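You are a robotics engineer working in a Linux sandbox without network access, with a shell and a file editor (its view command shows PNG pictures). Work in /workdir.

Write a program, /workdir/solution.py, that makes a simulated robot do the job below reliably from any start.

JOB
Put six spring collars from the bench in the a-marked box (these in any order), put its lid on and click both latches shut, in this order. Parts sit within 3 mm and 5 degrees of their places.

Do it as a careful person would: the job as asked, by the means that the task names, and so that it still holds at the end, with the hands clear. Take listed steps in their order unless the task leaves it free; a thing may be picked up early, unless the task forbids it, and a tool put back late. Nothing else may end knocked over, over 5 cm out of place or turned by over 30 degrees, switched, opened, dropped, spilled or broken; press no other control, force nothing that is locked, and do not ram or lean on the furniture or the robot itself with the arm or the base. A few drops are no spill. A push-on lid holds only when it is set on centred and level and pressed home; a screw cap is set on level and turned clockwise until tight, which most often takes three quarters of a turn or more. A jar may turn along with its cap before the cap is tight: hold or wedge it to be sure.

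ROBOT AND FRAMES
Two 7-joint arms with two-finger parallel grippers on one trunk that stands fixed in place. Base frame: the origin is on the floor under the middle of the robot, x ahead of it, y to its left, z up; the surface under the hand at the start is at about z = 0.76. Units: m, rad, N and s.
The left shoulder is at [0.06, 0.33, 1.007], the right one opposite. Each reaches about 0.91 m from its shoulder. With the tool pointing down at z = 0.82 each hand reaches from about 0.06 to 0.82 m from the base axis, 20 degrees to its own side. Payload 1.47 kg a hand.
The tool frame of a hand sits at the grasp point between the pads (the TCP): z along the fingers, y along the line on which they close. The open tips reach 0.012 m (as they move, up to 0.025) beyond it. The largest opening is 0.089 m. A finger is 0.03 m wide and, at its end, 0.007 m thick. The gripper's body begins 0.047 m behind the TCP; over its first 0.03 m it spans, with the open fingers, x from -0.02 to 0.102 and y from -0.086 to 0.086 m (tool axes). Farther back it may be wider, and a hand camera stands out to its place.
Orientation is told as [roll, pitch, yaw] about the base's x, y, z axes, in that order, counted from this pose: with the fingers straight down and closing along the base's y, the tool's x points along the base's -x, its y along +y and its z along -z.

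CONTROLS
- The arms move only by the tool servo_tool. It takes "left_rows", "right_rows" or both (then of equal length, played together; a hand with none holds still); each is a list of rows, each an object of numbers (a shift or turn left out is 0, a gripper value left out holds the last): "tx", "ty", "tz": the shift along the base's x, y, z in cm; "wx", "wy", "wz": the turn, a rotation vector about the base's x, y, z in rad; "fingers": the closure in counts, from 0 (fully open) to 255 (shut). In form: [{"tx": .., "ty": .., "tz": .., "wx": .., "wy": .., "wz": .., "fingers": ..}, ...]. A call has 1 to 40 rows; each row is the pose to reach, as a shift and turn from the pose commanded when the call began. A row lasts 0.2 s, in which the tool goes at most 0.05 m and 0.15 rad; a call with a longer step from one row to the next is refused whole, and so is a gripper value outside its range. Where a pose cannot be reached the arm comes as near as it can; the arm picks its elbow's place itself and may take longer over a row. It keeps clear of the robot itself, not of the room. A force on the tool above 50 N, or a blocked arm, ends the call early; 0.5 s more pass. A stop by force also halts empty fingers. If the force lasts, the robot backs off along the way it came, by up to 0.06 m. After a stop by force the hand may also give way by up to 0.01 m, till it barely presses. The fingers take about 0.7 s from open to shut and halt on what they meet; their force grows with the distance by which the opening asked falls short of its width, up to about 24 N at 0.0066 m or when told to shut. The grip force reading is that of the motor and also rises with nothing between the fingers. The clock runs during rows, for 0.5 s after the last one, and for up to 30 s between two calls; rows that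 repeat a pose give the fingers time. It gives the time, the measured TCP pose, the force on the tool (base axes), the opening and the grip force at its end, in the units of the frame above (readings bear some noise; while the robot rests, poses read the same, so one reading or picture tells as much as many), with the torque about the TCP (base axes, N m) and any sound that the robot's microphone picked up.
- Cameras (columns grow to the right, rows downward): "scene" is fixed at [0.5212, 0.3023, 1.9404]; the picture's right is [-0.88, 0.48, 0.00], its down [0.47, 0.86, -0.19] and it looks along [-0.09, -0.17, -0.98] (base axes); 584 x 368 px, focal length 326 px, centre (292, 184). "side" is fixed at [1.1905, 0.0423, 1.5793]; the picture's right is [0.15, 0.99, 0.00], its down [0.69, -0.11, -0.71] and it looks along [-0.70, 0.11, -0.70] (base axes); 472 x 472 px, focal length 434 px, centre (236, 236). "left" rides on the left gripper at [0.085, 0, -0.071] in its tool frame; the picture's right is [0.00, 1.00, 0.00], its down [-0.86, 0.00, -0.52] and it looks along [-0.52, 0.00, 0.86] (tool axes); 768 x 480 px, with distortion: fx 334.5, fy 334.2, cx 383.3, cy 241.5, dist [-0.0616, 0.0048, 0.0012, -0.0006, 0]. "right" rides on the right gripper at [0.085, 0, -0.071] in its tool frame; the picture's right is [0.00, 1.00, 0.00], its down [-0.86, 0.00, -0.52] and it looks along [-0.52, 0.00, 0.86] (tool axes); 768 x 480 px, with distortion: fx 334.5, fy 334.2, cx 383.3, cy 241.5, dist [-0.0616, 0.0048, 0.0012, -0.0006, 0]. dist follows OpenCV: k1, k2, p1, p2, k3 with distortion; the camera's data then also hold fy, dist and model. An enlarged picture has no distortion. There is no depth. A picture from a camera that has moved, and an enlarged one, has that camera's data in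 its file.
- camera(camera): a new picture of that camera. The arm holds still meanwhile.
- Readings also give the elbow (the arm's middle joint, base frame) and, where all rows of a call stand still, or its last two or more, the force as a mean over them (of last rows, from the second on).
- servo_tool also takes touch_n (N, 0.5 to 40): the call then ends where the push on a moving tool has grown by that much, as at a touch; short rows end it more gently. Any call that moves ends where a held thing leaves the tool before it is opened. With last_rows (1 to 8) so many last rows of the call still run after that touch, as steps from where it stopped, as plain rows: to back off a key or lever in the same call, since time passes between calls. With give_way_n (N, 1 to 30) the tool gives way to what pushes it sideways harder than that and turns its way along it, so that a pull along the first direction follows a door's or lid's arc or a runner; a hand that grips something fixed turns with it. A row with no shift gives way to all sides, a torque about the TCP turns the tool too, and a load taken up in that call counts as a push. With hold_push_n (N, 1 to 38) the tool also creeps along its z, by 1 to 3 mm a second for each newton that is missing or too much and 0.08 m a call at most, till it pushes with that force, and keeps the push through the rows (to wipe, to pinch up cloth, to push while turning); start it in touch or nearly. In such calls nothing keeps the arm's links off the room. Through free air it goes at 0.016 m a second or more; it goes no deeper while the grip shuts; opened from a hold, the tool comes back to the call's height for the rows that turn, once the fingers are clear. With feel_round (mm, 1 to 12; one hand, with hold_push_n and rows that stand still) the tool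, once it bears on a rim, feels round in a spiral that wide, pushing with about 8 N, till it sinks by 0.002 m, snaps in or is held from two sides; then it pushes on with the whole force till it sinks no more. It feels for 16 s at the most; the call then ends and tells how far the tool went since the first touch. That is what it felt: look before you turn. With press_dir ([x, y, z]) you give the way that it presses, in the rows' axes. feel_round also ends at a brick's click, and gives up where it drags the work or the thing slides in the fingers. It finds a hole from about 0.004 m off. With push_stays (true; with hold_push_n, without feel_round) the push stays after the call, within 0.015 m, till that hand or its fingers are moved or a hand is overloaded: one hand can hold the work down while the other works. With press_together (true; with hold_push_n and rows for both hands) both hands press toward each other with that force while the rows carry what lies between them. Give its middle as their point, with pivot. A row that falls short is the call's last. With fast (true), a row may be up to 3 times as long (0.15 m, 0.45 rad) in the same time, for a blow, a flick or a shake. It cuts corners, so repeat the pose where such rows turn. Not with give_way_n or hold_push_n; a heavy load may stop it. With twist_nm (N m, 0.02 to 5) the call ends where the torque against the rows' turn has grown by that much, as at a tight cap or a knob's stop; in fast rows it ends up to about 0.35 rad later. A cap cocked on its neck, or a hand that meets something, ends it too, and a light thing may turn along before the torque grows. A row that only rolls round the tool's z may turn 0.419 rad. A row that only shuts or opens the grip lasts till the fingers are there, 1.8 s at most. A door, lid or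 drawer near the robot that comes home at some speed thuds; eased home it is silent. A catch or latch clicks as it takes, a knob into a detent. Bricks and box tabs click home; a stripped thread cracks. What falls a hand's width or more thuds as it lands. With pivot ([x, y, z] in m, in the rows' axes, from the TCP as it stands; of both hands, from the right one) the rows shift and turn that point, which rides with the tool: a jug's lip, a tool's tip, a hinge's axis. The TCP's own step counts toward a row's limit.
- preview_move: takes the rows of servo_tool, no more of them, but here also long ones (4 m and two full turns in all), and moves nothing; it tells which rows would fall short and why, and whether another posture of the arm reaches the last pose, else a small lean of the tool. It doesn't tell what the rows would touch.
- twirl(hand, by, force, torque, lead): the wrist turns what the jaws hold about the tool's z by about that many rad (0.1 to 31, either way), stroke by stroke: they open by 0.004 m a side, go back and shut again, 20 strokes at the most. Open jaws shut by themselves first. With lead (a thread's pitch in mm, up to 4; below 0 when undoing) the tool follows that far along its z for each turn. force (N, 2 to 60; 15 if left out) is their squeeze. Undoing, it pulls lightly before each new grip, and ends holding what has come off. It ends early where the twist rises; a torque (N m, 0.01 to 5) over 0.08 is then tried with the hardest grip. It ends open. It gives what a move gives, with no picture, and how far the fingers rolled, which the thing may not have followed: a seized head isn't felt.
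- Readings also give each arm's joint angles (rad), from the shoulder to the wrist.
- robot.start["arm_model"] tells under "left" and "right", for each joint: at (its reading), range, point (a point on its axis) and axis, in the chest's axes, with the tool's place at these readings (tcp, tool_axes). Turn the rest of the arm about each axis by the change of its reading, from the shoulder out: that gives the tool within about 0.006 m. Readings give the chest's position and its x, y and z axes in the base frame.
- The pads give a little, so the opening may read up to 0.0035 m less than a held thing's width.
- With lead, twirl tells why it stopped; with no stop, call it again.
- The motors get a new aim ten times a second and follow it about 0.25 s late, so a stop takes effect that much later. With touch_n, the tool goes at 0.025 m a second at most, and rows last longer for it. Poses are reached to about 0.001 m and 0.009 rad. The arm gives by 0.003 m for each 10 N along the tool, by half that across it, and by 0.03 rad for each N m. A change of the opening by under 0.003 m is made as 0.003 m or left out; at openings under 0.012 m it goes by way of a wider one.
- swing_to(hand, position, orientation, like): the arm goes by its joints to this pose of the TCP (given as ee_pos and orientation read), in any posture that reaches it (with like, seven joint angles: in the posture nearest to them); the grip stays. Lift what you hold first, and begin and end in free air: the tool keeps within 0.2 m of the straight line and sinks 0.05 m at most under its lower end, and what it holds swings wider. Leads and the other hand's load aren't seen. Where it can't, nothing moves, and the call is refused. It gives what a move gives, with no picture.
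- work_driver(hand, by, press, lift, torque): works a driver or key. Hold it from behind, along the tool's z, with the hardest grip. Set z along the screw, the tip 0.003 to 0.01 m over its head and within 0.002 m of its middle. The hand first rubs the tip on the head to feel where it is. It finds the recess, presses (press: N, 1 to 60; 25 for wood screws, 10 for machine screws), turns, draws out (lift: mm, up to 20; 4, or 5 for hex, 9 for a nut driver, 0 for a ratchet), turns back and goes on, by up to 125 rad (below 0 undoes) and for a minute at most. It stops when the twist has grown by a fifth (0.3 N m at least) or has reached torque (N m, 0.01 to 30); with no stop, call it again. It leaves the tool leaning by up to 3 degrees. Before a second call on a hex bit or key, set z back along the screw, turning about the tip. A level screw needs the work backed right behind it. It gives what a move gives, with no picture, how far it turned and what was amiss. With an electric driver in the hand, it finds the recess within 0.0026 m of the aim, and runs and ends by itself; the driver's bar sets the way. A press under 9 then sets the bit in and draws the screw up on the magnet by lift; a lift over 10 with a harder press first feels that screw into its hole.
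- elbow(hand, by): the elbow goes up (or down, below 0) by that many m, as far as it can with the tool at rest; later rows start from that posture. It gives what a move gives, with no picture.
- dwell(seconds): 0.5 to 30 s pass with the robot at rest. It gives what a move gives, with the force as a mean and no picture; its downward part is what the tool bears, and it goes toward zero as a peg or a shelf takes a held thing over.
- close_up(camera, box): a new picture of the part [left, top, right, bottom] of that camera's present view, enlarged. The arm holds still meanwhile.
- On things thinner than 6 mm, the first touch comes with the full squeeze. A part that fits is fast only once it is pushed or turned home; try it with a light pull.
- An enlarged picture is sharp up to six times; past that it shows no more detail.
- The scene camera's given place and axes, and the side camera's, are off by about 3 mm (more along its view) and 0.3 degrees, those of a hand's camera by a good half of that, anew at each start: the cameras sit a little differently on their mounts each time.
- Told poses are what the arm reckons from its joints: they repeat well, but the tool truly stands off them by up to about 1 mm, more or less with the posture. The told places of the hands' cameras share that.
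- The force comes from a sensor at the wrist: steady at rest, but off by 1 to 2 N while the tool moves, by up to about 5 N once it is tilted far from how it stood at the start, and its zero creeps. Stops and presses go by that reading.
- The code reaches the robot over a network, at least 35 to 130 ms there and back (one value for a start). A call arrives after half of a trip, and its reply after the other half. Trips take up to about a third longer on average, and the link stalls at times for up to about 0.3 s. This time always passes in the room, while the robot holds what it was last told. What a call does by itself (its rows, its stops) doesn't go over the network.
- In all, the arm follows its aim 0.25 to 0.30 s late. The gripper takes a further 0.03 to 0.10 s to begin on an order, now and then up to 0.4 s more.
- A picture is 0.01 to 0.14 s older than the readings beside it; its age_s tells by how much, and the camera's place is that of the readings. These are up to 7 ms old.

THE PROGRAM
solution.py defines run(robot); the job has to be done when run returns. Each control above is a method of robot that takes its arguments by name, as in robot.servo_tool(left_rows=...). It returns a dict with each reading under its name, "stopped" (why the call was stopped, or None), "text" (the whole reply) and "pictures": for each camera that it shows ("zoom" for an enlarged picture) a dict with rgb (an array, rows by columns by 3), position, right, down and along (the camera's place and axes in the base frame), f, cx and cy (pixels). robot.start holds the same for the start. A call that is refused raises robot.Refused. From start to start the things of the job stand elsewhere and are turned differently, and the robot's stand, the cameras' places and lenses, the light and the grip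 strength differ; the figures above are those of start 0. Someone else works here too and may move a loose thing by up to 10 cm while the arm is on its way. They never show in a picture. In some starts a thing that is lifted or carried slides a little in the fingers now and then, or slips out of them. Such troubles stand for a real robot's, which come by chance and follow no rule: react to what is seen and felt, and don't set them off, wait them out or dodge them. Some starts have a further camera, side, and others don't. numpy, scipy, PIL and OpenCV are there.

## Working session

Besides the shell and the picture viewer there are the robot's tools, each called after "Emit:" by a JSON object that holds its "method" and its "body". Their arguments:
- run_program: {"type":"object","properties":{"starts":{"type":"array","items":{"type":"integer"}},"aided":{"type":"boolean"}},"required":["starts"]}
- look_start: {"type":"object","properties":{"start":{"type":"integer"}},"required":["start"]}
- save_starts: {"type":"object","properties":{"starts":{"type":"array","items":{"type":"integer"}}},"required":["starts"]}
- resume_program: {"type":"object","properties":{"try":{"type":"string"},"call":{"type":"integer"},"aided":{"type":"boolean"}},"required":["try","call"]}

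Start 0 reads:
time: 0.0
left_ee_pos: [0.3748, 0.2729, 1.096]
left_orientation: [0.0, -0.002, 0.004]
left_contact_force: [0.0, 0.0, 0.0]
left_ft_torque: [0.0, 0.0, 0.0]
left_finger_gap: 0.0887
left_grip_force: 0.1
left_joint angles: [1.121, -0.717, -0.616, 2.142, -0.391, 1.614, -2.527]
left_elbow: [0.018, 0.4869, 1.2559]
right_ee_pos: [0.3876, -0.0553, 1.0756]
right_orientation: [-0.002, 0.002, 0.0]
right_contact_force: [0.0, 0.0, 0.0]
right_ft_torque: [0.0, 0.0, 0.0]
right_finger_gap: 0.0887
right_grip_force: 0.1
right_joint angles: [0.628, -0.175, 0.063, 1.916, 0.01, 1.4, -2.454]
right_elbow: [0.0591, -0.327, 1.3051]
chest position: [0.0001, -0.0, 1.007]
chest axes: [[1.0, 0.0, 0.0], [0.0, 1.0, 0.0], [0.0, 0.0, 1.0]]
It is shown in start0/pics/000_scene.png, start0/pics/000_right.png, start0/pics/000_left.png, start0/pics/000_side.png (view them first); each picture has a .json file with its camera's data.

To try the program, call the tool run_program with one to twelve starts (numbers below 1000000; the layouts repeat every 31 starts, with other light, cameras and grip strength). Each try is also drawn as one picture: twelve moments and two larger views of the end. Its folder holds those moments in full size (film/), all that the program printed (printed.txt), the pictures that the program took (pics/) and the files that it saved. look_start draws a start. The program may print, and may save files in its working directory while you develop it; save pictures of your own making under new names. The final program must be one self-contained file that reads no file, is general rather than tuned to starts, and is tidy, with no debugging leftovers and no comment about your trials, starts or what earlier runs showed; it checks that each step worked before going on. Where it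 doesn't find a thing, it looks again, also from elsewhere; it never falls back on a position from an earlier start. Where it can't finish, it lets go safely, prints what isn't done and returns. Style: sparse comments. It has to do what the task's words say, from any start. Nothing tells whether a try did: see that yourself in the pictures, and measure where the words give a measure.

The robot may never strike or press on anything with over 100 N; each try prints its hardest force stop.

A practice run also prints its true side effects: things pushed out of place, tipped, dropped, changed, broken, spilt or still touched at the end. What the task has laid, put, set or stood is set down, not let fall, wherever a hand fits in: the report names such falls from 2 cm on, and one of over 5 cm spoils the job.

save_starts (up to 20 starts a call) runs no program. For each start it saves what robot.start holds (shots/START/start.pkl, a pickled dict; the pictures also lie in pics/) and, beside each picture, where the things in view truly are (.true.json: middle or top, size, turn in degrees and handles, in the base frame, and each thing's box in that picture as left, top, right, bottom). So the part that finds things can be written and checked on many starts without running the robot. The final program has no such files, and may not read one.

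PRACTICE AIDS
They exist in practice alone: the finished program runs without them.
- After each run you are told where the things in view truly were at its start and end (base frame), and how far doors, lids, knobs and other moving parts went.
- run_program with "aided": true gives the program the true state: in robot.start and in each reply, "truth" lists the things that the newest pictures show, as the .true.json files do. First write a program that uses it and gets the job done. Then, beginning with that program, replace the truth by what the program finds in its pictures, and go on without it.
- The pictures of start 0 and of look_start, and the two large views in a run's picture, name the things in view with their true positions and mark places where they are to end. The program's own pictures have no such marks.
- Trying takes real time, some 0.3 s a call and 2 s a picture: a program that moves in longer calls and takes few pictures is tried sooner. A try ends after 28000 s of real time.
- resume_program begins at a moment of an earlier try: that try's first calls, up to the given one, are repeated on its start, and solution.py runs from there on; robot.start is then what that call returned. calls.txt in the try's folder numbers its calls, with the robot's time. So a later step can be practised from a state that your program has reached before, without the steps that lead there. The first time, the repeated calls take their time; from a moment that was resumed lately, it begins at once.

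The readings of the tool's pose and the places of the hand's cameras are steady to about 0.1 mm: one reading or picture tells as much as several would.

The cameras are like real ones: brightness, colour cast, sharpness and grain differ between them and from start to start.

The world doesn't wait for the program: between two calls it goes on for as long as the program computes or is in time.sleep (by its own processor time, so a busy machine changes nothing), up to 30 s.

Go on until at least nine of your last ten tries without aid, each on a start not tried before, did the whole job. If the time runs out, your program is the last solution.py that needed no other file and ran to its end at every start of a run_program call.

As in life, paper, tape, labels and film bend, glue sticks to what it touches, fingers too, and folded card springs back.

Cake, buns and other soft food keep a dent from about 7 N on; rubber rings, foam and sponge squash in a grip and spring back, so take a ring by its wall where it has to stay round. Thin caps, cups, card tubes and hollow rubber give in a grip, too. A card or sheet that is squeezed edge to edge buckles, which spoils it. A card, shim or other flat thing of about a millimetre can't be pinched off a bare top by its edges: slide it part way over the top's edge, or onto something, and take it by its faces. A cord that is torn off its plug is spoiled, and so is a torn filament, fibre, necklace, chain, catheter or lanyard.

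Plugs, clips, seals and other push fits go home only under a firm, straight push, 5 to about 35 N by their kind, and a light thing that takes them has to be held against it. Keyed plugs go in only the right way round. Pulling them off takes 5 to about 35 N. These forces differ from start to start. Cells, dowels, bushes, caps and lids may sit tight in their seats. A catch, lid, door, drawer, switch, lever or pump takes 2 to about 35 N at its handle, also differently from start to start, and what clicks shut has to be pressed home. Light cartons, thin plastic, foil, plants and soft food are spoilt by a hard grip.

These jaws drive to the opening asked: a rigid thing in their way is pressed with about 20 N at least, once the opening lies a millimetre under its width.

```bash
cd /workdir; ls -laR . | head -50; cat start0/pics/*.json; nproc; free -g; python3 -c "import numpy, scipy, cv2, PIL; print(numpy.__version__, scipy.__version__, cv2.__version__, PIL.__version__)"
```

```text
.:
total 16
drwxr-xr-x  4 agent agent 4096 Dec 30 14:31 .
drwxr-xr-x 22 root  root  4096 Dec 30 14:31 ..
drwxr-xr-x  2 agent agent 4096 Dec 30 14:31 pics
drwxr-xr-x  3 agent agent 4096 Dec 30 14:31 start0

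./pics:
total 8
drwxr-xr-x 2 agent agent 4096 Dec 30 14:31 .
drwxr-xr-x 4 agent agent 4096 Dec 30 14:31 ..

./start0:
total 12
drwxr-xr-x 3 agent agent 4096 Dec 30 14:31 .
drwxr-xr-x 4 agent agent 4096 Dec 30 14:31 ..
drwxr-xr-x 2 agent agent 4096 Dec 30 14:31 pics

./start0/pics:
total 1848
drwxr-xr-x 2 agent agent   4096 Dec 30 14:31 .
drwxr-xr-x 3 agent agent   4096 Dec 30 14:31 ..
-rw-r--r-- 1 agent agent    274 Jan  1  1970 000_left.json
-rw-r--r-- 1 agent agent 511570 Jan  1  1970 000_left.png
-rw-r--r-- 1 agent agent    276 Jan  1  1970 000_right.json
-rw-r--r-- 1 agent agent 592866 Jan  1  1970 000_right.png
-rw-r--r-- 1 agent agent    198 Jan  1  1970 000_scene.json
-rw-r--r-- 1 agent agent 374725 Jan  1  1970 000_scene.png
-rw-r--r-- 1 agent agent    196 Jan  1  1970 000_side.json
-rw-r--r-- 1 agent agent 384692 Jan  1  1970 000_side.png
{"position": [0.2897, 0.2732, 1.1662], "right": [-0.0035, 1.0, 0.0001], "down": [0.8551, 0.0029, 0.5184], "along": [0.5184, 0.0019, -0.8551], "f": 334.5, "cx": 383.3, "cy": 241.5, "fy": 334.2, "dist": [-0.0616, 0.0048, 0.0012, -0.0006, 0], "model": "radial", "age_s": 0.025}{"position": [0.3028, -0.0547, 1.1466], "right": [-0.0007, 1.0, -0.001], "down": [0.8567, 0.0011, 0.5158], "along": [0.5158, -0.0005, -0.8567], "f": 334.5, "cx": 383.3, "cy": 241.5, "fy": 334.2, "dist": [-0.0616, 0.0048, 0.0012, -0.0006, 0], "model": "radial", "age_s": 0.017}{"position": [0.5212, 0.3023, 1.9404], "right": [-0.8777, 0.4793, 0.0], "down": [0.4706, 0.8618, -0.1892], "along": [-0.0907, -0.1661, -0.9819], "f": 326.4, "cx": 292.0, "cy": 184.0, "age_s": 0.053}{"position": [1.1905, 0.0423, 1.5793], "right": [0.1506, 0.9886, 0.0], "down": [0.6941, -0.1057, -0.7121], "along": [-0.704, 0.1073, -0.7021], "f": 433.6, "cx": 236.0, "cy": 236.0, "age_s": 0.095}2
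               total        used        free      shared  buff/cache   available
Mem:               3           0           3           0           0           3
Swap:              0           0           0
2.3.5 1.16.1 4.12.0 12.3.0
```

View /workdir/start0/pics/000_scene.png

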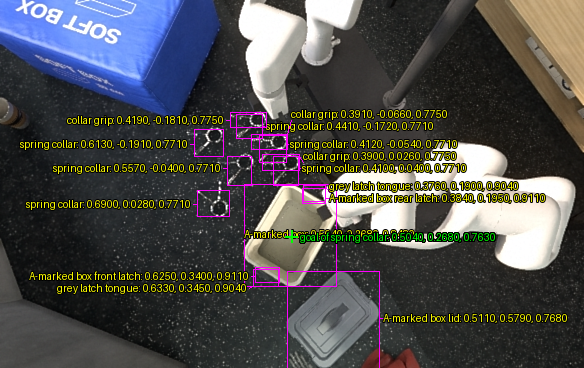

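View /workdir/start0/pics/000_right.png

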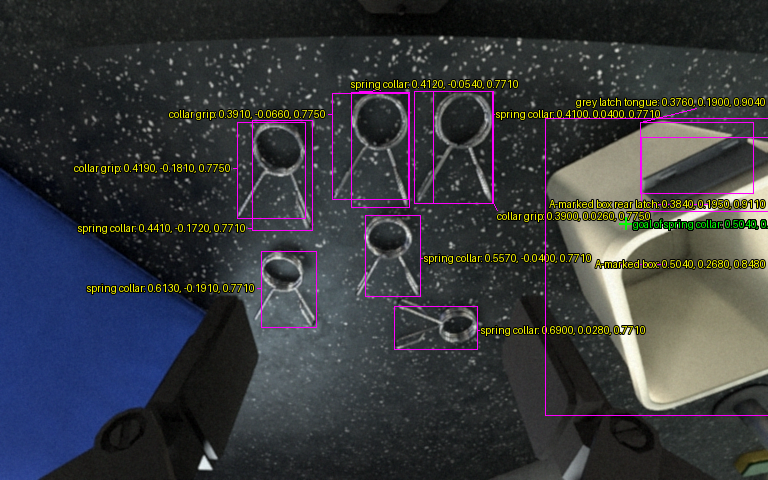

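View /workdir/start0/pics/000_left.png

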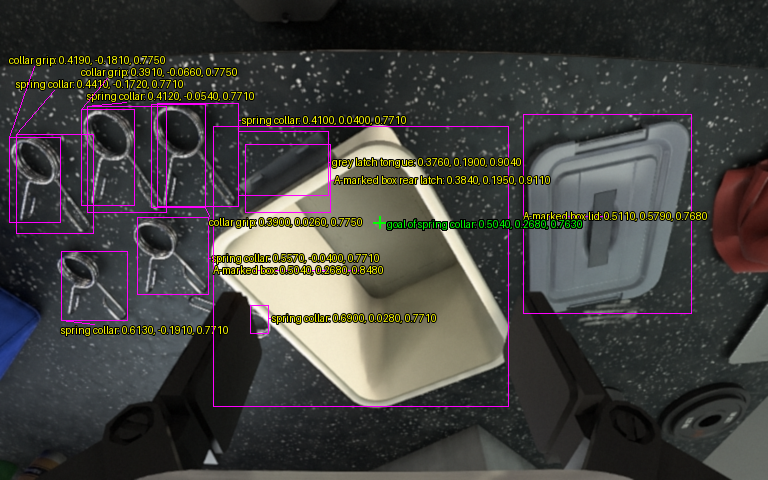

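View /workdir/start0/pics/000_side.png

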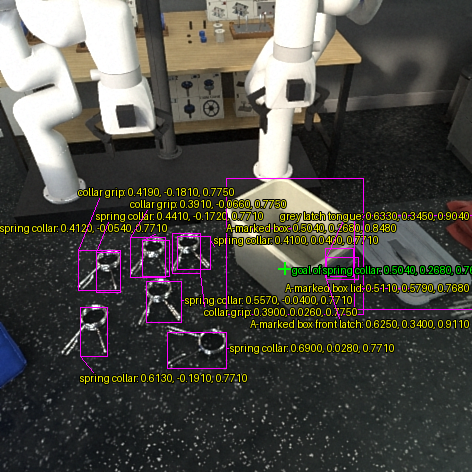

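Emit:
{"method": "save_starts", "body": {"starts": [0,1,2,3,4,5,6,7,8,9,10,11,12,13,14,15,16,17,18,19]}}

```text
shots/0: start.pkl, pics/000_scene.true.json, pics/000_right.true.json, pics/000_left.true.json, pics/000_side.true.json
shots/1: start.pkl, pics/000_scene.true.json, pics/000_right.true.json, pics/000_left.true.json, pics/000_side.true.json
shots/2: start.pkl, pics/000_scene.true.json, pics/000_right.true.json, pics/000_left.true.json, pics/000_side.true.json
shots/3: start.pkl, pics/000_scene.true.json, pics/000_right.true.json, pics/000_left.true.json, pics/000_side.true.json
shots/4: start.pkl, pics/000_scene.true.json, pics/000_right.true.json, pics/000_left.true.json, pics/000_side.true.json
shots/5: start.pkl, pics/000_scene.true.json, pics/000_right.true.json, pics/000_left.true.json, pics/000_side.true.json
shots/6: start.pkl, pics/000_scene.true.json, pics/000_right.true.json, pics/000_left.true.json, pics/000_side.true.json
shots/7: start.pkl, pics/000_scene.true.json, pics/000_right.true.json, pics/000_left.true.json, pics/000_side.true.json
shots/8: start.pkl, pics/000_scene.true.json, pics/000_right.true.json, pics/000_left.true.json, pics/000_side.true.json
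shots/9: start.pkl, pics/000_scene.true.json, pics/000_right.true.json, pics/000_left.true.json, pics/000_side.true.json
shots/10: start.pkl, pics/000_scene.true.json, pics/000_right.true.json, pics/000_left.true.json, pics/000_side.true.json
shots/11: start.pkl, pics/000_scene.true.json, pics/000_right.true.json, pics/000_left.true.json, pics/000_side.true.json
shots/12: start.pkl, pics/000_scene.true.json, pics/000_right.true.json, pics/000_left.true.json, pics/000_side.true.json
shots/13: start.pkl, pics/000_scene.true.json, pics/000_right.true.json, pics/000_left.true.json, pics/000_side.true.json
shots/14: start.pkl, pics/000_scene.true.json, pics/000_right.true.json, pics/000_left.true.json, pics/000_side.true.json
shots/15: start.pkl, pics/000_scene.true.json, pics/000_right.true.json, pics/000_left.true.json, pics/000_side.true.json
shots/16: start.pkl, pics/000_scene.true.json, pics/000_right.true.json, pics/000_left.true.json, pics/000_side.true.json
shots/17: start.pkl, pics/000_scene.true.json, pics/000_right.true.json, pics/000_left.true.json, pics/000_side.true.json
shots/18: start.pkl, pics/000_scene.true.json, pics/000_right.true.json, pics/000_left.true.json, pics/000_side.true.json
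shots/19: start.pkl, pics/000_scene.true.json, pics/000_right.true.json, pics/000_left.true.json, pics/000_side.true.json
```

```bash
cd /workdir; ls shots/0 shots/0/pics; python3 -c "
import pickle, json
s=pickle.load(open('shots/0/start.pkl','rb'))
for k,v in s.items():
    if k=='pictures':
        for c,p in v.items():
            print(c,{a:(b if a!='rgb' else b.shape) for a,b in p.items()})
    else: print(k, v)
"; cat shots/0/pics/000_scene.true.json
```

```text
shots/0:
pics
start.pkl

shots/0/pics:
000_left.json
000_left.png
000_left.true.json
000_right.json
000_right.png
000_right.true.json
000_scene.json
000_scene.png
000_scene.true.json
000_side.json
000_side.png
000_side.true.json
stopped None
text time: 0.0
left_ee_pos: [0.3748, 0.2729, 1.096]
left_orientation: [0.0, -0.002, 0.004]
left_contact_force: [0.0, 0.0, 0.0]
left_ft_torque: [0.0, 0.0, 0.0]
left_finger_gap: 0.0887
left_grip_force: 0.1
left_joint angles: [1.121, -0.717, -0.616, 2.142, -0.391, 1.614, -2.527]
left_elbow: [0.018, 0.4869, 1.2559]
right_ee_pos: [0.3876, -0.0553, 1.0756]
right_orientation: [-0.002, 0.002, 0.0]
right_contact_force: [0.0, 0.0, 0.0]
right_ft_torque: [0.0, 0.0, 0.0]
right_finger_gap: 0.0887
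right_grip_force: 0.1
right_joint angles: [0.628, -0.175, 0.063, 1.916, 0.01, 1.4, -2.454]
right_elbow: [0.0591, -0.327, 1.3051]
chest position: [0.0001, -0.0, 1.007]
chest axes: [[1.0, 0.0, 0.0], [0.0, 1.0, 0.0], [0.0, 0.0, 1.0]]
time 0.0
left_ee_pos [0.3748, 0.2729, 1.096]
left_orientation [0.0, -0.002, 0.004]
left_contact_force [0.0, 0.0, 0.0]
left_ft_torque [0.0, 0.0, 0.0]
left_finger_gap 0.0887
left_grip_force 0.1
left_joint angles [1.121, -0.717, -0.616, 2.142, -0.391, 1.614, -2.527]
left_elbow [0.018, 0.4869, 1.2559]
right_ee_pos [0.3876, -0.0553, 1.0756]
right_orientation [-0.002, 0.002, 0.0]
right_contact_force [0.0, 0.0, 0.0]
right_ft_torque [0.0, 0.0, 0.0]
right_finger_gap 0.0887
right_grip_force 0.1
right_joint angles [0.628, -0.175, 0.063, 1.916, 0.01, 1.4, -2.454]
right_elbow [0.0591, -0.327, 1.3051]
chest position [0.0001, -0.0, 1.007]
chest axes [[1.0, 0.0, 0.0], [0.0, 1.0, 0.0], [0.0, 0.0, 1.0]]
scene {'position': array([0.5212, 0.3023, 1.9404]), 'right': array([-0.8777,  0.4793,  0.    ]), 'down': array([ 0.4706,  0.8618, -0.1892]), 'along': array([-0.0907, -0.1661, -0.9819]), 'f': 326.4, 'cx': 292.0, 'cy': 184.0, 'age_s': 0.053, 'rgb': (368, 584, 3)}
right {'position': array([ 0.3028, -0.0547,  1.1466]), 'right': array([-7.e-04,  1.e+00, -1.e-03]), 'down': array([0.8567, 0.0011, 0.5158]), 'along': array([ 5.158e-01, -5.000e-04, -8.567e-01]), 'f': 334.5, 'cx': 383.3, 'cy': 241.5, 'fy': 334.2, 'dist': array([-0.0616,  0.0048,  0.0012, -0.0006,  0.    ]), 'model': 'radial', 'age_s': 0.017, 'rgb': (480, 768, 3)}
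left {'position': array([0.2897, 0.2732, 1.1662]), 'right': array([-3.5e-03,  1.0e+00,  1.0e-04]), 'down': array([0.8551, 0.0029, 0.5184]), 'along': array([ 0.5184,  0.0019, -0.8551]), 'f': 334.5, 'cx': 383.3, 'cy': 241.5, 'fy': 334.2, 'dist': array([-0.0616,  0.0048,  0.0012, -0.0006,  0.    ]), 'model': 'radial', 'age_s': 0.025, 'rgb': (480, 768, 3)}
side {'position': array([1.1905, 0.0423, 1.5793]), 'right': array([0.1506, 0.9886, 0.    ]), 'down': array([ 0.6941, -0.1057, -0.7121]), 'along': array([-0.704 ,  0.1073, -0.7021]), 'f': 433.6, 'cx': 236.0, 'cy': 236.0, 'age_s': 0.095, 'rgb': (472, 472, 3)}
arm_model {'left': {'at': [1.12085, -0.71663, -0.6168, 2.141, -0.39078, 1.61356, -2.52689], 'range': [[-3.05433, 3.05433], [-2.02458, 2.05949], [-3.05433, 3.05433], [-0.05236, 3.15905], [-3.05433, 3.05433], [-1.65806, 3.10669], [-3.05433, 3.05433]], 'point': [[0.06, 0.33, 0.0], [0.06, 0.33, 0.0], [-0.0237, 0.5033, 0.2209], [0.0177, 0.4874, 0.2491], [0.3121, 0.3168, 0.3357], [0.3121, 0.3168, 0.3357], [0.3745, 0.2732, 0.2388]], 'axis': [[0.0, 0.0, -1.0], [0.9005, 0.4349, 0.0], [0.2856, -0.5914, -0.7541], [0.5449, 0.7475, -0.3799], [-0.8178, 0.5738, -0.044], [0.5743, 0.8186, 0.0007], [-0.0014, 0.0001, 1.0]], 'slides': [False, False, False, False, False, False, False], 'tcp': [0.3747, 0.2731, 0.089], 'tool_axes': [[-1.0, -0.0029, -0.0014], [-0.0029, 1.0, -0.0001], [0.0014, -0.0001, -1.0]]}, 'right': {'at': [0.62902, -0.17366, 0.06231, 1.9162, 0.01065, 1.40063, -2.45341], 'range': [[-3.05433, 3.05433], [-2.02458, 2.05949], [-3.05433, 3.05433], [-0.05236, 3.15905], [-3.05433, 3.05433], [-1.65806, 3.10669], [-3.05433, 3.05433]], 'point': [[0.06, -0.33, 0.0], [0.06, -0.33, 0.0], [0.0191, -0.3598, 0.2886], [0.0589, -0.3268, 0.2976], [0.3292, -0.1033, 0.3154], [0.3292, -0.1033, 0.3154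], [0.3877, -0.0552, 0.2183]], 'axis': [[0.0, 0.0, 1.0], [-0.5884, 0.8086, 0.0], [-0.1397, -0.1017, 0.985], [-0.6367, 0.771, -0.0107], [0.7608, 0.626, -0.1711], [-0.6354, 0.7722, -0.0002], [-0.0012, -0.0013, -1.0]], 'slides': [False, False, False, False, False, False, False], 'tcp': [0.3875, -0.0554, 0.0685], 'tool_axes': [[-1.0, -0.0002, 0.0012], [-0.0002, 1.0, -0.0013], [-0.0012, -0.0013, -1.0]]}}
{"time_s": 0.0, "things": [{"name": "spring collar", "centre": [0.412, -0.054, 0.771], "size": [0.126, 0.078, 0.023], "yaw": -7.0, "tilt": 0, "foot_top_z": [0.759, 0.783], "box": [259, 135, 286, 162]}, {"name": "A-marked box", "top": [0.504, 0.268, 0.763], "size": [0.217, 0.142], "yaw": -149.0}, {"name": "spring collar", "centre": [0.557, -0.04, 0.771], "size": [0.126, 0.078, 0.023], "yaw": 0.0, "tilt": 0, "foot_top_z": [0.759, 0.783], "box": [227, 156, 251, 185]}, {"name": "spring collar", "centre": [0.41, 0.04, 0.771], "size": [0.126, 0.078, 0.023], "yaw": 0.0, "tilt": 0, "foot_top_z": [0.759, 0.783], "box": [273, 156, 298, 185]}, {"name": "spring collar", "centre": [0.613, -0.191, 0.771], "size": [0.126, 0.078, 0.023], "yaw": -7.0, "tilt": 0, "foot_top_z": [0.759, 0.783], "box": [194, 129, 223, 156]}, {"name": "spring collar", "centre": [0.69, 0.028, 0.771], "size": [0.126, 0.078, 0.023], "yaw": -92.0, "tilt": 0, "foot_top_z": [0.759, 0.783], "box": [197, 190, 229, 216]}, {"name": "spring collar", "centre": [0.441, -0.172, 0.771], "size": [0.126, 0.078, 0.023], "yaw": -12.0, "tilt": 0, "foot_top_z": [0.759, 0.783], "box": [236, 114, 262, 138]}, {"name": "A-marked box", "centre": [0.504, 0.268, 0.848], "size": [0.283, 0.196, 0.177], "yaw": -149.0, "tilt": 0, "foot_top_z": [0.76, 0.937], "box": [244, 184, 336, 286]}, {"name": "A-marked box lid", "centre": [0.511, 0.579, 0.768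], "size": [0.278, 0.203, 0.016], "yaw": -166.0, "tilt": 0, "foot_top_z": [0.76, 0.776], "box": [287, 271, 379, 368]}, {"name": "A-marked box rear latch", "centre": [0.384, 0.195, 0.911], "handles": [[0.385, 0.196, 0.901]], "moves": "turns", "axis": [0.52, -0.86, 0.0], "pivot": [0.386, 0.196, 0.922], "now": 165.0, "shut_open": [0.0, 165.0], "box": [302, 188, 325, 203]}, {"name": "grey latch tongue", "centre": [0.376, 0.19, 0.904], "moves": "turns", "axis": [0.52, -0.86, 0.0], "pivot": [0.38, 0.193, 0.902], "now": 0.0, "shut_open": [0.0, 20.0], "box": [303, 185, 325, 201]}, {"name": "collar grip", "centre": [0.391, -0.066, 0.775], "handles": [[0.452, -0.104, 0.771]], "moves": "turns", "axis": [0.0, 0.0, 1.0], "pivot": [0.381, -0.059, 0.774], "now": -0.0, "shut_open": [0.0, 40.0], "box": [251, 134, 287, 149]}, {"name": "collar grip", "centre": [0.39, 0.026, 0.775], "handles": [[0.455, -0.005, 0.771]], "moves": "turns", "axis": [0.0, 0.0, 1.0], "pivot": [0.38, 0.032, 0.774], "now": -0.0, "shut_open": [0.0, 40.0], "box": [262, 154, 299, 170]}, {"name": "A-marked box front latch", "centre": [0.625, 0.34, 0.911], "handles": [[0.624, 0.34, 0.901]], "moves": "turns", "axis": [-0.52, 0.86, 0.0], "pivot": [0.623, 0.339, 0.922], "now": 165.0, "shut_open": [0.0, 165.0], "box": [255, 267, 279, 282]}, {"name": "collar grip", "centre": [0.419, -0.181, 0.775], "handles": [[0.476, -0.226, 0.771]], "moves": "turns", "axis": [0.0, 0.0, 1.0], "pivot": [0.41, -0.174, 0.774], "now": -0.0, "shut_open": [0.0, 40.0], "box": [230, 112, 266, 127]}, {"name": "grey latch tongue", "centre": [0.633, 0.345, 0.904], "moves": "turns", "axis": [-0.52, 0.86, 0.0], "pivot": [0.628, 0.342, 0.902], "now": 0.0, "shut_open": [0.0, 20.0], "box": [253, 269, 278, 286]}]}
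```

Emit:
{"method": "save_starts", "body": {"starts": [20,21,22,23,24,25,26,27,28,29,30,31,32,33,34,35,36,37,38,39]}}

```text
shots/20: start.pkl, pics/000_scene.true.json, pics/000_right.true.json, pics/000_left.true.json, pics/000_side.true.json
shots/21: start.pkl, pics/000_scene.true.json, pics/000_right.true.json, pics/000_left.true.json, pics/000_side.true.json
shots/22: start.pkl, pics/000_scene.true.json, pics/000_right.true.json, pics/000_left.true.json, pics/000_side.true.json
shots/23: start.pkl, pics/000_scene.true.json, pics/000_right.true.json, pics/000_left.true.json, pics/000_side.true.json
shots/24: start.pkl, pics/000_scene.true.json, pics/000_right.true.json, pics/000_left.true.json, pics/000_side.true.json
shots/25: start.pkl, pics/000_scene.true.json, pics/000_right.true.json, pics/000_left.true.json, pics/000_side.true.json
shots/26: start.pkl, pics/000_scene.true.json, pics/000_right.true.json, pics/000_left.true.json, pics/000_side.true.json
shots/27: start.pkl, pics/000_scene.true.json, pics/000_right.true.json, pics/000_left.true.json, pics/000_side.true.json
shots/28: start.pkl, pics/000_scene.true.json, pics/000_right.true.json, pics/000_left.true.json, pics/000_side.true.json
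shots/29: start.pkl, pics/000_scene.true.json, pics/000_right.true.json, pics/000_left.true.json, pics/000_side.true.json
shots/30: start.pkl, pics/000_scene.true.json, pics/000_right.true.json, pics/000_left.true.json, pics/000_side.true.json
shots/31: start.pkl, pics/000_scene.true.json, pics/000_right.true.json, pics/000_left.true.json, pics/000_side.true.json
shots/32: start.pkl, pics/000_scene.true.json, pics/000_right.true.json, pics/000_left.true.json, pics/000_side.true.json
shots/33: start.pkl, pics/000_scene.true.json, pics/000_right.true.json, pics/000_left.true.json, pics/000_side.true.json
shots/34: start.pkl, pics/000_scene.true.json, pics/000_right.true.json, pics/000_left.true.json, pics/000_side.true.json
shots/35: start.pkl, pics/000_scene.true.json, pics/000_right.true.json, pics/000_left.true.json, pics/000_side.true.json
shots/36: start.pkl, pics/000_scene.true.json, pics/000_right.true.json, pics/000_left.true.json, pics/000_side.true.json
shots/37: start.pkl, pics/000_scene.true.json, pics/000_right.true.json, pics/000_left.true.json, pics/000_side.true.json
shots/38: start.pkl, pics/000_scene.true.json, pics/000_right.true.json, pics/000_left.true.json, pics/000_side.true.json
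shots/39: start.pkl, pics/000_scene.true.json, pics/000_right.true.json, pics/000_left.true.json, pics/000_side.true.json
```

```bash
cd /workdir; cat > summ.py <<'E'
import pickle, json, glob, sys, os
import numpy as np
for i in range(int(sys.argv[1]),int(sys.argv[2])):
    s=pickle.load(open(f'shots/{i}/start.pkl','rb'))
    things={}
    for f in glob.glob(f'shots/{i}/pics/*.true.json'):
        for t in json.load(open(f))['things']:
            key=(t['name'],tuple(t.get('centre',t.get('top'))))
            things[key]=t
    print('==',i,'L',s['left_ee_pos'],'R',s['right_ee_pos'],'chest',s['chest position'],[c for c in('scene','side') if c in s], s['scene']['position'], s['scene']['f'], s['scene']['rgb'].shape)
    for k in sorted(things):
        t=things[k]
        if t['name'] in('collar grip','grey latch tongue'): continue
        print('   ',t['name'],t.get('centre',t.get('top')),t.get('size'),t.get('yaw'),t.get('foot_top_z'),t.get('now',''),t.get('pivot',''))
E
python3 summ.py 0 16
```

```text
Traceback (most recent call last):
  File "/workdir/summ.py", line 10, in <module>
    print('==',i,'L',s['left_ee_pos'],'R',s['right_ee_pos'],'chest',s['chest position'],[c for c in('scene','side') if c in s], s['scene']['position'], s['scene']['f'], s['scene']['rgb'].shape)
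                                                                                                                                ~^^^^^^^^^
KeyError: 'scene'
```

```bash
cd /workdir; python3 -c "
import pickle
s=pickle.load(open('shots/0/start.pkl','rb')); print(s.keys())"; sed -i "s/if c in s\], s\['scene'\]\['position'\], s\['scene'\]\['f'\], s\['scene'\]\['rgb'\].shape/if c in s['pictures']], s['pictures']['scene']['position'], s['pictures']['scene']['f'], s['pictures']['scene']['rgb'].shape/" summ.py; python3 summ.py 0 16
```

```text
dict_keys(['stopped', 'text', 'time', 'left_ee_pos', 'left_orientation', 'left_contact_force', 'left_ft_torque', 'left_finger_gap', 'left_grip_force', 'left_joint angles', 'left_elbow', 'right_ee_pos', 'right_orientation', 'right_contact_force', 'right_ft_torque', 'right_finger_gap', 'right_grip_force', 'right_joint angles', 'right_elbow', 'chest position', 'chest axes', 'pictures', 'arm_model'])
== 0 L [0.3748, 0.2729, 1.096] R [0.3876, -0.0553, 1.0756] chest [0.0001, -0.0, 1.007] ['scene', 'side'] [0.5212 0.3023 1.9404] 326.4 (368, 584, 3)
    A-marked box [0.504, 0.268, 0.763] [0.217, 0.142] -149.0 None  
    A-marked box [0.504, 0.268, 0.848] [0.283, 0.196, 0.177] -149.0 [0.76, 0.937]  
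    A-marked box front latch [0.625, 0.34, 0.911] None None None 165.0 [0.623, 0.339, 0.922]
    A-marked box lid [0.511, 0.579, 0.768] [0.278, 0.203, 0.016] -166.0 [0.76, 0.776]  
    A-marked box rear latch [0.384, 0.195, 0.911] None None None 165.0 [0.386, 0.196, 0.922]
    spring collar [0.41, 0.04, 0.771] [0.126, 0.078, 0.023] 0.0 [0.759, 0.783]  
    spring collar [0.412, -0.054, 0.771] [0.126, 0.078, 0.023] -7.0 [0.759, 0.783]  
    spring collar [0.441, -0.172, 0.771] [0.126, 0.078, 0.023] -12.0 [0.759, 0.783]  
    spring collar [0.557, -0.04, 0.771] [0.126, 0.078, 0.023] 0.0 [0.759, 0.783]  
    spring collar [0.613, -0.191, 0.771] [0.126, 0.078, 0.023] -7.0 [0.759, 0.783]  
    spring collar [0.69, 0.028, 0.771] [0.126, 0.078, 0.023] -92.0 [0.759, 0.783]  
== 1 L [0.3813, 0.0889, 1.1799] R [0.4076, -0.2192, 1.0762] chest [0.0001, 0.0, 1.0071] ['scene', 'side'] [0.537  0.221  1.9485] 293.8 (368, 584, 3)
    A-marked box [0.594, 0.086, 0.763] [0.217, 0.142] -30.0 None  
    A-marked box [0.594, 0.086, 0.848] [0.283, 0.196, 0.177] -30.0 [0.76, 0.937]  
    A-marked box front latch [0.473, 0.156, 0.911] None None None 165.0 [0.475, 0.155, 0.922]
    A-marked box lid [0.573, 0.411, 0.768] [0.278, 0.203, 0.016] 4.0 [0.76, 0.776]  
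    spring collar [0.451, -0.158, 0.771] [0.126, 0.078, 0.023] 6.0 [0.759, 0.783]  
    spring collar [0.469, -0.267, 0.771] [0.126, 0.078, 0.023] -8.0 [0.759, 0.783]  
    spring collar [0.489, -0.397, 0.771] [0.126, 0.078, 0.023] -24.0 [0.759, 0.783]  
    spring collar [0.618, -0.26, 0.771] [0.126, 0.078, 0.023] -1.0 [0.759, 0.783]  
    spring collar [0.671, -0.371, 0.771] [0.126, 0.078, 0.023] -9.0 [0.759, 0.783]  
    spring collar [0.753, -0.169, 0.771] [0.126, 0.078, 0.023] -87.0 [0.759, 0.783]  
== 2 L [0.3476, 0.18, 1.101] R [0.5282, -0.0783, 1.1205] chest [0.0002, 0.0001, 1.007] ['scene', 'side'] [0.3009 0.2511 1.9272] 391.3 (368, 584, 3)
    A-marked box [0.697, 0.3, 0.763] [0.217, 0.142] -74.0 None  
    A-marked box [0.697, 0.3, 0.848] [0.283, 0.196, 0.177] -74.0 [0.76, 0.937]  
    A-marked box lid [0.584, 0.609, 0.768] [0.278, 0.203, 0.016] -2.0 [0.76, 0.776]  
    A-marked box rear latch [0.737, 0.166, 0.911] None None None 165.0 [0.736, 0.168, 0.922]
    spring collar [0.52, 0.041, 0.771] [0.126, 0.078, 0.023] -3.0 [0.759, 0.783]  
    spring collar [0.523, -0.066, 0.771] [0.126, 0.078, 0.023] -5.0 [0.759, 0.783]  
    spring collar [0.526, -0.19, 0.771] [0.126, 0.078, 0.023] 13.0 [0.759, 0.783]  
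    spring collar [0.67, -0.05, 0.771] [0.126, 0.078, 0.023] 0.0 [0.759, 0.783]  
    spring collar [0.72, -0.199, 0.771] [0.126, 0.078, 0.023] -7.0 [0.759, 0.783]  
    spring collar [0.808, -0.006, 0.771] [0.126, 0.078, 0.023] -102.0 [0.759, 0.783]  
== 3 L [0.3586, 0.1573, 1.1791] R [0.3381, -0.1981, 1.1786] chest [-0.0, -0.0001, 1.0071] ['scene', 'side'] [0.4394 0.187  2.0128] 327.8 (368, 584, 3)
    A-marked box [0.508, 0.16, 0.763] [0.217, 0.142] 73.0 None  
    A-marked box [0.508, 0.16, 0.848] [0.283, 0.196, 0.177] 73.0 [0.76, 0.937]  
    A-marked box front latch [0.466, 0.026, 0.911] None None None 165.0 [0.467, 0.028, 0.922]
    A-marked box lid [0.536, 0.467, 0.768] [0.278, 0.203, 0.016] -3.0 [0.76, 0.776]  
    A-marked box rear latch [0.549, 0.295, 0.911] None None None 165.0 [0.548, 0.293, 0.922]
    spring collar [0.388, -0.215, 0.771] [0.126, 0.078, 0.023] -5.0 [0.759, 0.783]  
    spring collar [0.403, -0.111, 0.771] [0.126, 0.078, 0.023] 0.0 [0.759, 0.783]  
    spring collar [0.423, -0.336, 0.771] [0.126, 0.078, 0.023] 15.0 [0.759, 0.783]  
    spring collar [0.555, -0.187, 0.771] [0.126, 0.078, 0.023] 3.0 [0.759, 0.783]  
    spring collar [0.651, -0.339, 0.771] [0.126, 0.078, 0.023] -16.0 [0.759, 0.783]  
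    spring collar [0.7, -0.148, 0.771] [0.126, 0.078, 0.023] -99.0 [0.759, 0.783]  
== 4 L [0.3845, 0.0747, 1.1113] R [0.3412, -0.1921, 1.1802] chest [-0.0002, -0.0, 1.0069] ['scene', 'side'] [0.6849 0.4643 2.2747] 461.4 (368, 584, 3)
    A-marked box [0.543, 0.105, 0.763] [0.217, 0.142] -26.0 None  
    A-marked box [0.543, 0.105, 0.848] [0.283, 0.196, 0.177] -26.0 [0.76, 0.937]  
    A-marked box front latch [0.417, 0.167, 0.911] None None None 165.0 [0.419, 0.166, 0.922]
    A-marked box lid [0.549, 0.443, 0.768] [0.278, 0.203, 0.016] 15.0 [0.76, 0.776]  
    A-marked box rear latch [0.669, 0.044, 0.911] None None None 165.0 [0.667, 0.045, 0.922]
    spring collar [0.393, -0.203, 0.771] [0.126, 0.078, 0.023] -3.0 [0.759, 0.783]  
    spring collar [0.41, -0.11, 0.771] [0.126, 0.078, 0.023] 0.0 [0.759, 0.783]  
    spring collar [0.47, -0.335, 0.771] [0.126, 0.078, 0.023] -16.0 [0.759, 0.783]  
    spring collar [0.539, -0.212, 0.771] [0.126, 0.078, 0.023] -2.0 [0.759, 0.783]  
    spring collar [0.65, -0.331, 0.771] [0.126, 0.078, 0.023] 6.0 [0.759, 0.783]  
    spring collar [0.689, -0.177, 0.771] [0.126, 0.078, 0.023] -110.0 [0.759, 0.783]  
== 5 L [0.3861, 0.2555, 1.1184] R [0.3671, -0.1362, 1.0971] chest [-0.0001, 0.0, 1.0069] ['scene', 'side'] [ 1.2219 -0.0222  1.7109] 409.3 (368, 584, 3)
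    A-marked box [0.7, 0.24, 0.763] [0.217, 0.142] 109.0 None  
    A-marked box [0.7, 0.24, 0.848] [0.283, 0.196, 0.177] 109.0 [0.76, 0.937]  
    A-marked box front latch [0.745, 0.107, 0.911] None None None 165.0 [0.745, 0.109, 0.922]
    A-marked box lid [0.657, 0.565, 0.768] [0.278, 0.203, 0.016] 4.0 [0.76, 0.776]  
    A-marked box rear latch [0.655, 0.373, 0.911] None None None 165.0 [0.656, 0.371, 0.922]
    spring collar [0.545, -0.227, 0.771] [0.126, 0.078, 0.023] 14.0 [0.759, 0.783]  
    spring collar [0.558, -0.106, 0.771] [0.126, 0.078, 0.023] -13.0 [0.759, 0.783]  
    spring collar [0.572, -0.004, 0.771] [0.126, 0.078, 0.023] 4.0 [0.759, 0.783]  
    spring collar [0.715, -0.111, 0.771] [0.126, 0.078, 0.023] -4.0 [0.759, 0.783]  
    spring collar [0.761, -0.227, 0.771] [0.126, 0.078, 0.023] -15.0 [0.759, 0.783]  
    spring collar [0.858, -0.044, 0.771] [0.126, 0.078, 0.023] -69.0 [0.759, 0.783]  
== 6 L [0.3918, 0.2459, 1.0888] R [0.3643, -0.1436, 1.0886] chest [0.0001, -0.0001, 1.007] ['scene', 'side'] [1.0536 0.1715 1.7502] 454.2 (368, 584, 3)
    A-marked box [0.612, 0.207, 0.763] [0.217, 0.142] 77.0 None  
    A-marked box [0.612, 0.207, 0.848] [0.283, 0.196, 0.177] 77.0 [0.76, 0.937]  
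    A-marked box front latch [0.58, 0.07, 0.911] None None None 165.0 [0.581, 0.073, 0.922]
    A-marked box lid [0.615, 0.545, 0.768] [0.278, 0.203, 0.016] -3.0 [0.76, 0.776]  
    A-marked box rear latch [0.644, 0.344, 0.911] None None None 165.0 [0.644, 0.342, 0.922]
    spring collar [0.441, -0.106, 0.771] [0.126, 0.078, 0.023] -1.0 [0.759, 0.783]  
    spring collar [0.447, -0.008, 0.771] [0.126, 0.078, 0.023] 0.0 [0.759, 0.783]  
    spring collar [0.528, -0.241, 0.771] [0.126, 0.078, 0.023] 15.0 [0.759, 0.783]  
    spring collar [0.621, -0.057, 0.771] [0.126, 0.078, 0.023] -2.0 [0.759, 0.783]  
    spring collar [0.689, -0.216, 0.771] [0.126, 0.078, 0.023] 2.0 [0.759, 0.783]  
    spring collar [0.759, -0.076, 0.771] [0.126, 0.078, 0.023] -94.0 [0.759, 0.783]  
== 7 L [0.3485, 0.1788, 1.0986] R [0.3819, -0.0888, 1.1494] chest [-0.0001, 0.0001, 1.0071] ['scene', 'side'] [ 1.0733e+00 -1.4000e-03  1.6955e+00] 483.0 (368, 584, 3)
    A-marked box [0.49, 0.227, 0.763] [0.217, 0.142] 55.0 None  
    A-marked box [0.49, 0.227, 0.848] [0.283, 0.196, 0.177] 55.0 [0.76, 0.937]  
    A-marked box front latch [0.41, 0.111, 0.911] None None None 165.0 [0.411, 0.113, 0.922]
    A-marked box lid [0.441, 0.54, 0.768] [0.278, 0.203, 0.016] -9.0 [0.76, 0.776]  
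    A-marked box rear latch [0.57, 0.342, 0.911] None None None 165.0 [0.569, 0.34, 0.922]
    spring collar [0.36, -0.01, 0.771] [0.126, 0.078, 0.023] 0.0 [0.759, 0.783]  
    spring collar [0.377, -0.1, 0.771] [0.126, 0.078, 0.023] -2.0 [0.759, 0.783]  
    spring collar [0.389, -0.234, 0.771] [0.126, 0.078, 0.023] 25.0 [0.759, 0.783]  
    spring collar [0.52, -0.1, 0.771] [0.126, 0.078, 0.023] 0.0 [0.759, 0.783]  
    spring collar [0.58, -0.235, 0.771] [0.126, 0.078, 0.023] -7.0 [0.759, 0.783]  
    spring collar [0.664, -0.04, 0.771] [0.126, 0.078, 0.023] -109.0 [0.759, 0.783]  
== 8 L [0.328, 0.214, 1.1623] R [0.3759, -0.1101, 1.0894] chest [-0.0002, -0.0001, 1.0069] ['scene', 'side'] [0.8265 0.204  1.9358] 499.4 (368, 584, 3)
    A-marked box [0.518, 0.28, 0.763] [0.217, 0.142] 89.0 None  
    A-marked box [0.518, 0.28, 0.848] [0.283, 0.196, 0.177] 89.0 [0.76, 0.937]  
    A-marked box front latch [0.515, 0.139, 0.911] None None None 165.0 [0.515, 0.141, 0.922]
    A-marked box lid [0.474, 0.563, 0.768] [0.278, 0.203, 0.016] 6.0 [0.76, 0.776]  
    A-marked box rear latch [0.52, 0.42, 0.911] None None None 165.0 [0.52, 0.418, 0.922]
    spring collar [0.394, -0.006, 0.771] [0.126, 0.078, 0.023] 8.0 [0.759, 0.783]  
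    spring collar [0.41, -0.114, 0.771] [0.126, 0.078, 0.023] 0.0 [0.759, 0.783]  
    spring collar [0.481, -0.245, 0.771] [0.126, 0.078, 0.023] -12.0 [0.759, 0.783]  
    spring collar [0.565, -0.041, 0.771] [0.126, 0.078, 0.023] -3.0 [0.759, 0.783]  
    spring collar [0.65, -0.248, 0.771] [0.126, 0.078, 0.023] -24.0 [0.759, 0.783]  
    spring collar [0.702, -0.054, 0.771] [0.126, 0.078, 0.023] -99.0 [0.759, 0.783]  
== 9 L [0.3745, 0.1157, 1.1403] R [0.3291, -0.2112, 1.1812] chest [-0.0001, 0.0, 1.007] ['scene', 'side'] [0.8527 0.1135 1.9526] 505.5 (368, 584, 3)
    A-marked box [0.484, 0.136, 0.763] [0.217, 0.142] 67.0 None  
    A-marked box [0.484, 0.136, 0.848] [0.283, 0.196, 0.177] 67.0 [0.76, 0.937]  
    A-marked box front latch [0.429, 0.006, 0.911] None None None 165.0 [0.43, 0.008, 0.922]
    A-marked box lid [0.514, 0.444, 0.768] [0.278, 0.203, 0.016] -8.0 [0.76, 0.776]  
    A-marked box rear latch [0.538, 0.265, 0.911] None None None 165.0 [0.537, 0.263, 0.922]
    spring collar [0.41, -0.204, 0.771] [0.126, 0.078, 0.023] -12.0 [0.759, 0.783]  
    spring collar [0.41, -0.11, 0.771] [0.126, 0.078, 0.023] 0.0 [0.759, 0.783]  
    spring collar [0.463, -0.337, 0.771] [0.126, 0.078, 0.023] -11.0 [0.759, 0.783]  
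    spring collar [0.568, -0.169, 0.771] [0.126, 0.078, 0.023] 9.0 [0.759, 0.783]  
    spring collar [0.705, -0.34, 0.771] [0.126, 0.078, 0.023] -19.0 [0.759, 0.783]  
    spring collar [0.711, -0.132, 0.771] [0.126, 0.078, 0.023] -94.0 [0.759, 0.783]  
== 10 L [0.3645, 0.1429, 1.1773] R [0.4081, -0.2179, 1.0945] chest [0.0, -0.0, 1.0071] ['scene', 'side'] [ 1.2637 -0.8969  2.1901] 505.5 (368, 584, 3)
    A-marked box [0.49, 0.124, 0.763] [0.217, 0.142] -97.0 None  
    A-marked box [0.49, 0.124, 0.848] [0.283, 0.196, 0.177] -97.0 [0.76, 0.937]  
    A-marked box lid [0.589, 0.416, 0.768] [0.278, 0.203, 0.016] 177.0 [0.76, 0.776]  
    A-marked box rear latch [0.473, -0.015, 0.911] None None None 165.0 [0.473, -0.013, 0.922]
    spring collar [0.4, -0.213, 0.771] [0.126, 0.078, 0.023] -4.0 [0.759, 0.783]  
    spring collar [0.41, -0.11, 0.771] [0.126, 0.078, 0.023] 0.0 [0.759, 0.783]  
    spring collar [0.413, -0.347, 0.771] [0.126, 0.078, 0.023] -8.0 [0.759, 0.783]  
    spring collar [0.567, -0.16, 0.771] [0.126, 0.078, 0.023] 1.0 [0.759, 0.783]  
    spring collar [0.697, -0.313, 0.771] [0.126, 0.078, 0.023] 1.0 [0.759, 0.783]  
    spring collar [0.701, -0.185, 0.771] [0.126, 0.078, 0.023] -97.0 [0.759, 0.783]  
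== 11 L [0.3393, 0.1954, 1.1395] R [0.3833, -0.0788, 1.0929] chest [-0.0001, -0.0001, 1.0068] ['scene', 'side'] [0.6487 0.1511 1.9425] 457.0 (368, 584, 3)
    A-marked box [0.525, 0.23, 0.763] [0.217, 0.142] 107.0 None  
    A-marked box [0.525, 0.23, 0.848] [0.283, 0.196, 0.177] 107.0 [0.76, 0.937]  
    A-marked box front latch [0.567, 0.096, 0.911] None None None 165.0 [0.566, 0.098, 0.922]
    A-marked box lid [0.493, 0.568, 0.768] [0.278, 0.203, 0.016] 179.0 [0.76, 0.776]  
    A-marked box rear latch [0.483, 0.364, 0.911] None None None 165.0 [0.484, 0.362, 0.922]
    spring collar [0.403, 0.0, 0.771] [0.126, 0.078, 0.023] 9.0 [0.759, 0.783]  
    spring collar [0.41, -0.126, 0.771] [0.126, 0.078, 0.023] -8.0 [0.759, 0.783]  
    spring collar [0.428, -0.244, 0.771] [0.126, 0.078, 0.023] 0.0 [0.759, 0.783]  
    spring collar [0.571, -0.06, 0.771] [0.126, 0.078, 0.023] -3.0 [0.759, 0.783]  
    spring collar [0.641, -0.213, 0.771] [0.126, 0.078, 0.023] -2.0 [0.759, 0.783]  
    spring collar [0.714, -0.053, 0.771] [0.126, 0.078, 0.023] -105.0 [0.759, 0.783]  
== 12 L [0.3811, 0.0899, 1.1372] R [0.3557, -0.1629, 1.1467] chest [-0.0001, 0.0, 1.0068] ['scene', 'side'] [1.1759 0.6276 1.9434] 505.5 (368, 584, 3)
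    A-marked box [0.556, 0.118, 0.763] [0.217, 0.142] -50.0 None  
    A-marked box [0.556, 0.118, 0.848] [0.283, 0.196, 0.177] -50.0 [0.76, 0.937]  
    A-marked box front latch [0.466, 0.226, 0.911] None None None 165.0 [0.467, 0.224, 0.922]
    A-marked box lid [0.585, 0.424, 0.768] [0.278, 0.203, 0.016] 180.0 [0.76, 0.776]  
    A-marked box rear latch [0.646, 0.01, 0.911] None None None 165.0 [0.645, 0.012, 0.922]
    spring collar [0.41, -0.204, 0.771] [0.126, 0.078, 0.023] -12.0 [0.759, 0.783]  
    spring collar [0.41, -0.11, 0.771] [0.126, 0.078, 0.023] 0.0 [0.759, 0.783]  
    spring collar [0.414, -0.321, 0.771] [0.126, 0.078, 0.023] 10.0 [0.759, 0.783]  
    spring collar [0.566, -0.175, 0.771] [0.126, 0.078, 0.023] 6.0 [0.759, 0.783]  
    spring collar [0.619, -0.35, 0.771] [0.126, 0.078, 0.023] -16.0 [0.759, 0.783]  
    spring collar [0.707, -0.146, 0.771] [0.126, 0.078, 0.023] -85.0 [0.759, 0.783]  
== 13 L [0.4582, 0.0659, 1.156] R [0.3081, -0.2417, 1.1697] chest [-0.0001, -0.0, 1.0069] ['scene', 'side'] [0.71   0.0398 1.9841] 433.5 (368, 584, 3)
    A-marked box [0.595, 0.048, 0.763] [0.217, 0.142] -87.0 None  
    A-marked box [0.595, 0.048, 0.848] [0.283, 0.196, 0.177] -87.0 [0.76, 0.937]  
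    A-marked box front latch [0.587, 0.188, 0.911] None None None 165.0 [0.587, 0.186, 0.922]
    A-marked box lid [0.592, 0.36, 0.768] [0.278, 0.203, 0.016] 2.0 [0.76, 0.776]  
    A-marked box rear latch [0.603, -0.093, 0.911] None None None 165.0 [0.602, -0.09, 0.922]
    spring collar [0.49, -0.256, 0.771] [0.126, 0.078, 0.023] -6.0 [0.759, 0.783]  
    spring collar [0.504, -0.368, 0.771] [0.126, 0.078, 0.023] 4.0 [0.759, 0.783]  
    spring collar [0.532, -0.159, 0.771] [0.126, 0.078, 0.023] 0.0 [0.759, 0.783]  
    spring collar [0.653, -0.269, 0.771] [0.126, 0.078, 0.023] -3.0 [0.759, 0.783]  
    spring collar [0.781, -0.395, 0.771] [0.126, 0.078, 0.023] 1.0 [0.759, 0.783]  
    spring collar [0.823, -0.15, 0.771] [0.126, 0.078, 0.023] -62.0 [0.759, 0.783]  
== 14 L [0.3958, 0.2405, 1.1256] R [0.3742, -0.1154, 1.1621] chest [0.0, 0.0001, 1.007] ['scene', 'side'] [0.5916 0.2402 2.0003] 332.7 (368, 584, 3)
    A-marked box [0.576, 0.231, 0.763] [0.217, 0.142] -99.0 None  
    A-marked box [0.576, 0.231, 0.848] [0.283, 0.196, 0.177] -99.0 [0.76, 0.937]  
    A-marked box front latch [0.599, 0.37, 0.911] None None None 165.0 [0.598, 0.367, 0.922]
    A-marked box lid [0.625, 0.555, 0.768] [0.278, 0.203, 0.016] 6.0 [0.76, 0.776]  
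    A-marked box rear latch [0.554, 0.092, 0.911] None None None 165.0 [0.554, 0.094, 0.922]
    spring collar [0.441, -0.099, 0.771] [0.126, 0.078, 0.023] -4.0 [0.759, 0.783]  
    spring collar [0.45, -0.005, 0.771] [0.126, 0.078, 0.023] 2.0 [0.759, 0.783]  
    spring collar [0.496, -0.23, 0.771] [0.126, 0.078, 0.023] 7.0 [0.759, 0.783]  
    spring collar [0.618, -0.085, 0.771] [0.126, 0.078, 0.023] 5.0 [0.759, 0.783]  
    spring collar [0.718, -0.238, 0.771] [0.126, 0.078, 0.023] -14.0 [0.759, 0.783]  
    spring collar [0.751, -0.025, 0.771] [0.126, 0.078, 0.023] -97.0 [0.759, 0.783]  
== 15 L [0.3483, 0.1794, 1.1477] R [0.3707, -0.1261, 1.0878] chest [-0.0001, 0.0002, 1.0069] ['scene', 'side'] [0.5439 0.2883 1.9988] 329.7 (368, 584, 3)
    A-marked box [0.531, 0.208, 0.763] [0.217, 0.142] 163.0 None  
    A-marked box [0.531, 0.208, 0.848] [0.283, 0.196, 0.177] 163.0 [0.76, 0.937]  
    A-marked box front latch [0.665, 0.167, 0.911] None None None 165.0 [0.663, 0.168, 0.922]
    A-marked box lid [0.516, 0.517, 0.768] [0.278, 0.203, 0.016] 3.0 [0.76, 0.776]  
    A-marked box rear latch [0.396, 0.249, 0.911] None None None 165.0 [0.399, 0.249, 0.922]
    spring collar [0.41, -0.154, 0.771] [0.126, 0.078, 0.023] -12.0 [0.759, 0.783]  
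    spring collar [0.41, -0.06, 0.771] [0.126, 0.078, 0.023] 0.0 [0.759, 0.783]  
    spring collar [0.443, -0.286, 0.771] [0.126, 0.078, 0.023] 25.0 [0.759, 0.783]  
    spring collar [0.57, -0.15, 0.771] [0.126, 0.078, 0.023] 0.0 [0.759, 0.783]  
    spring collar [0.678, -0.276, 0.771] [0.126, 0.078, 0.023] -14.0 [0.759, 0.783]  
    spring collar [0.726, -0.091, 0.771] [0.126, 0.078, 0.023] -78.0 [0.759, 0.783]  
```

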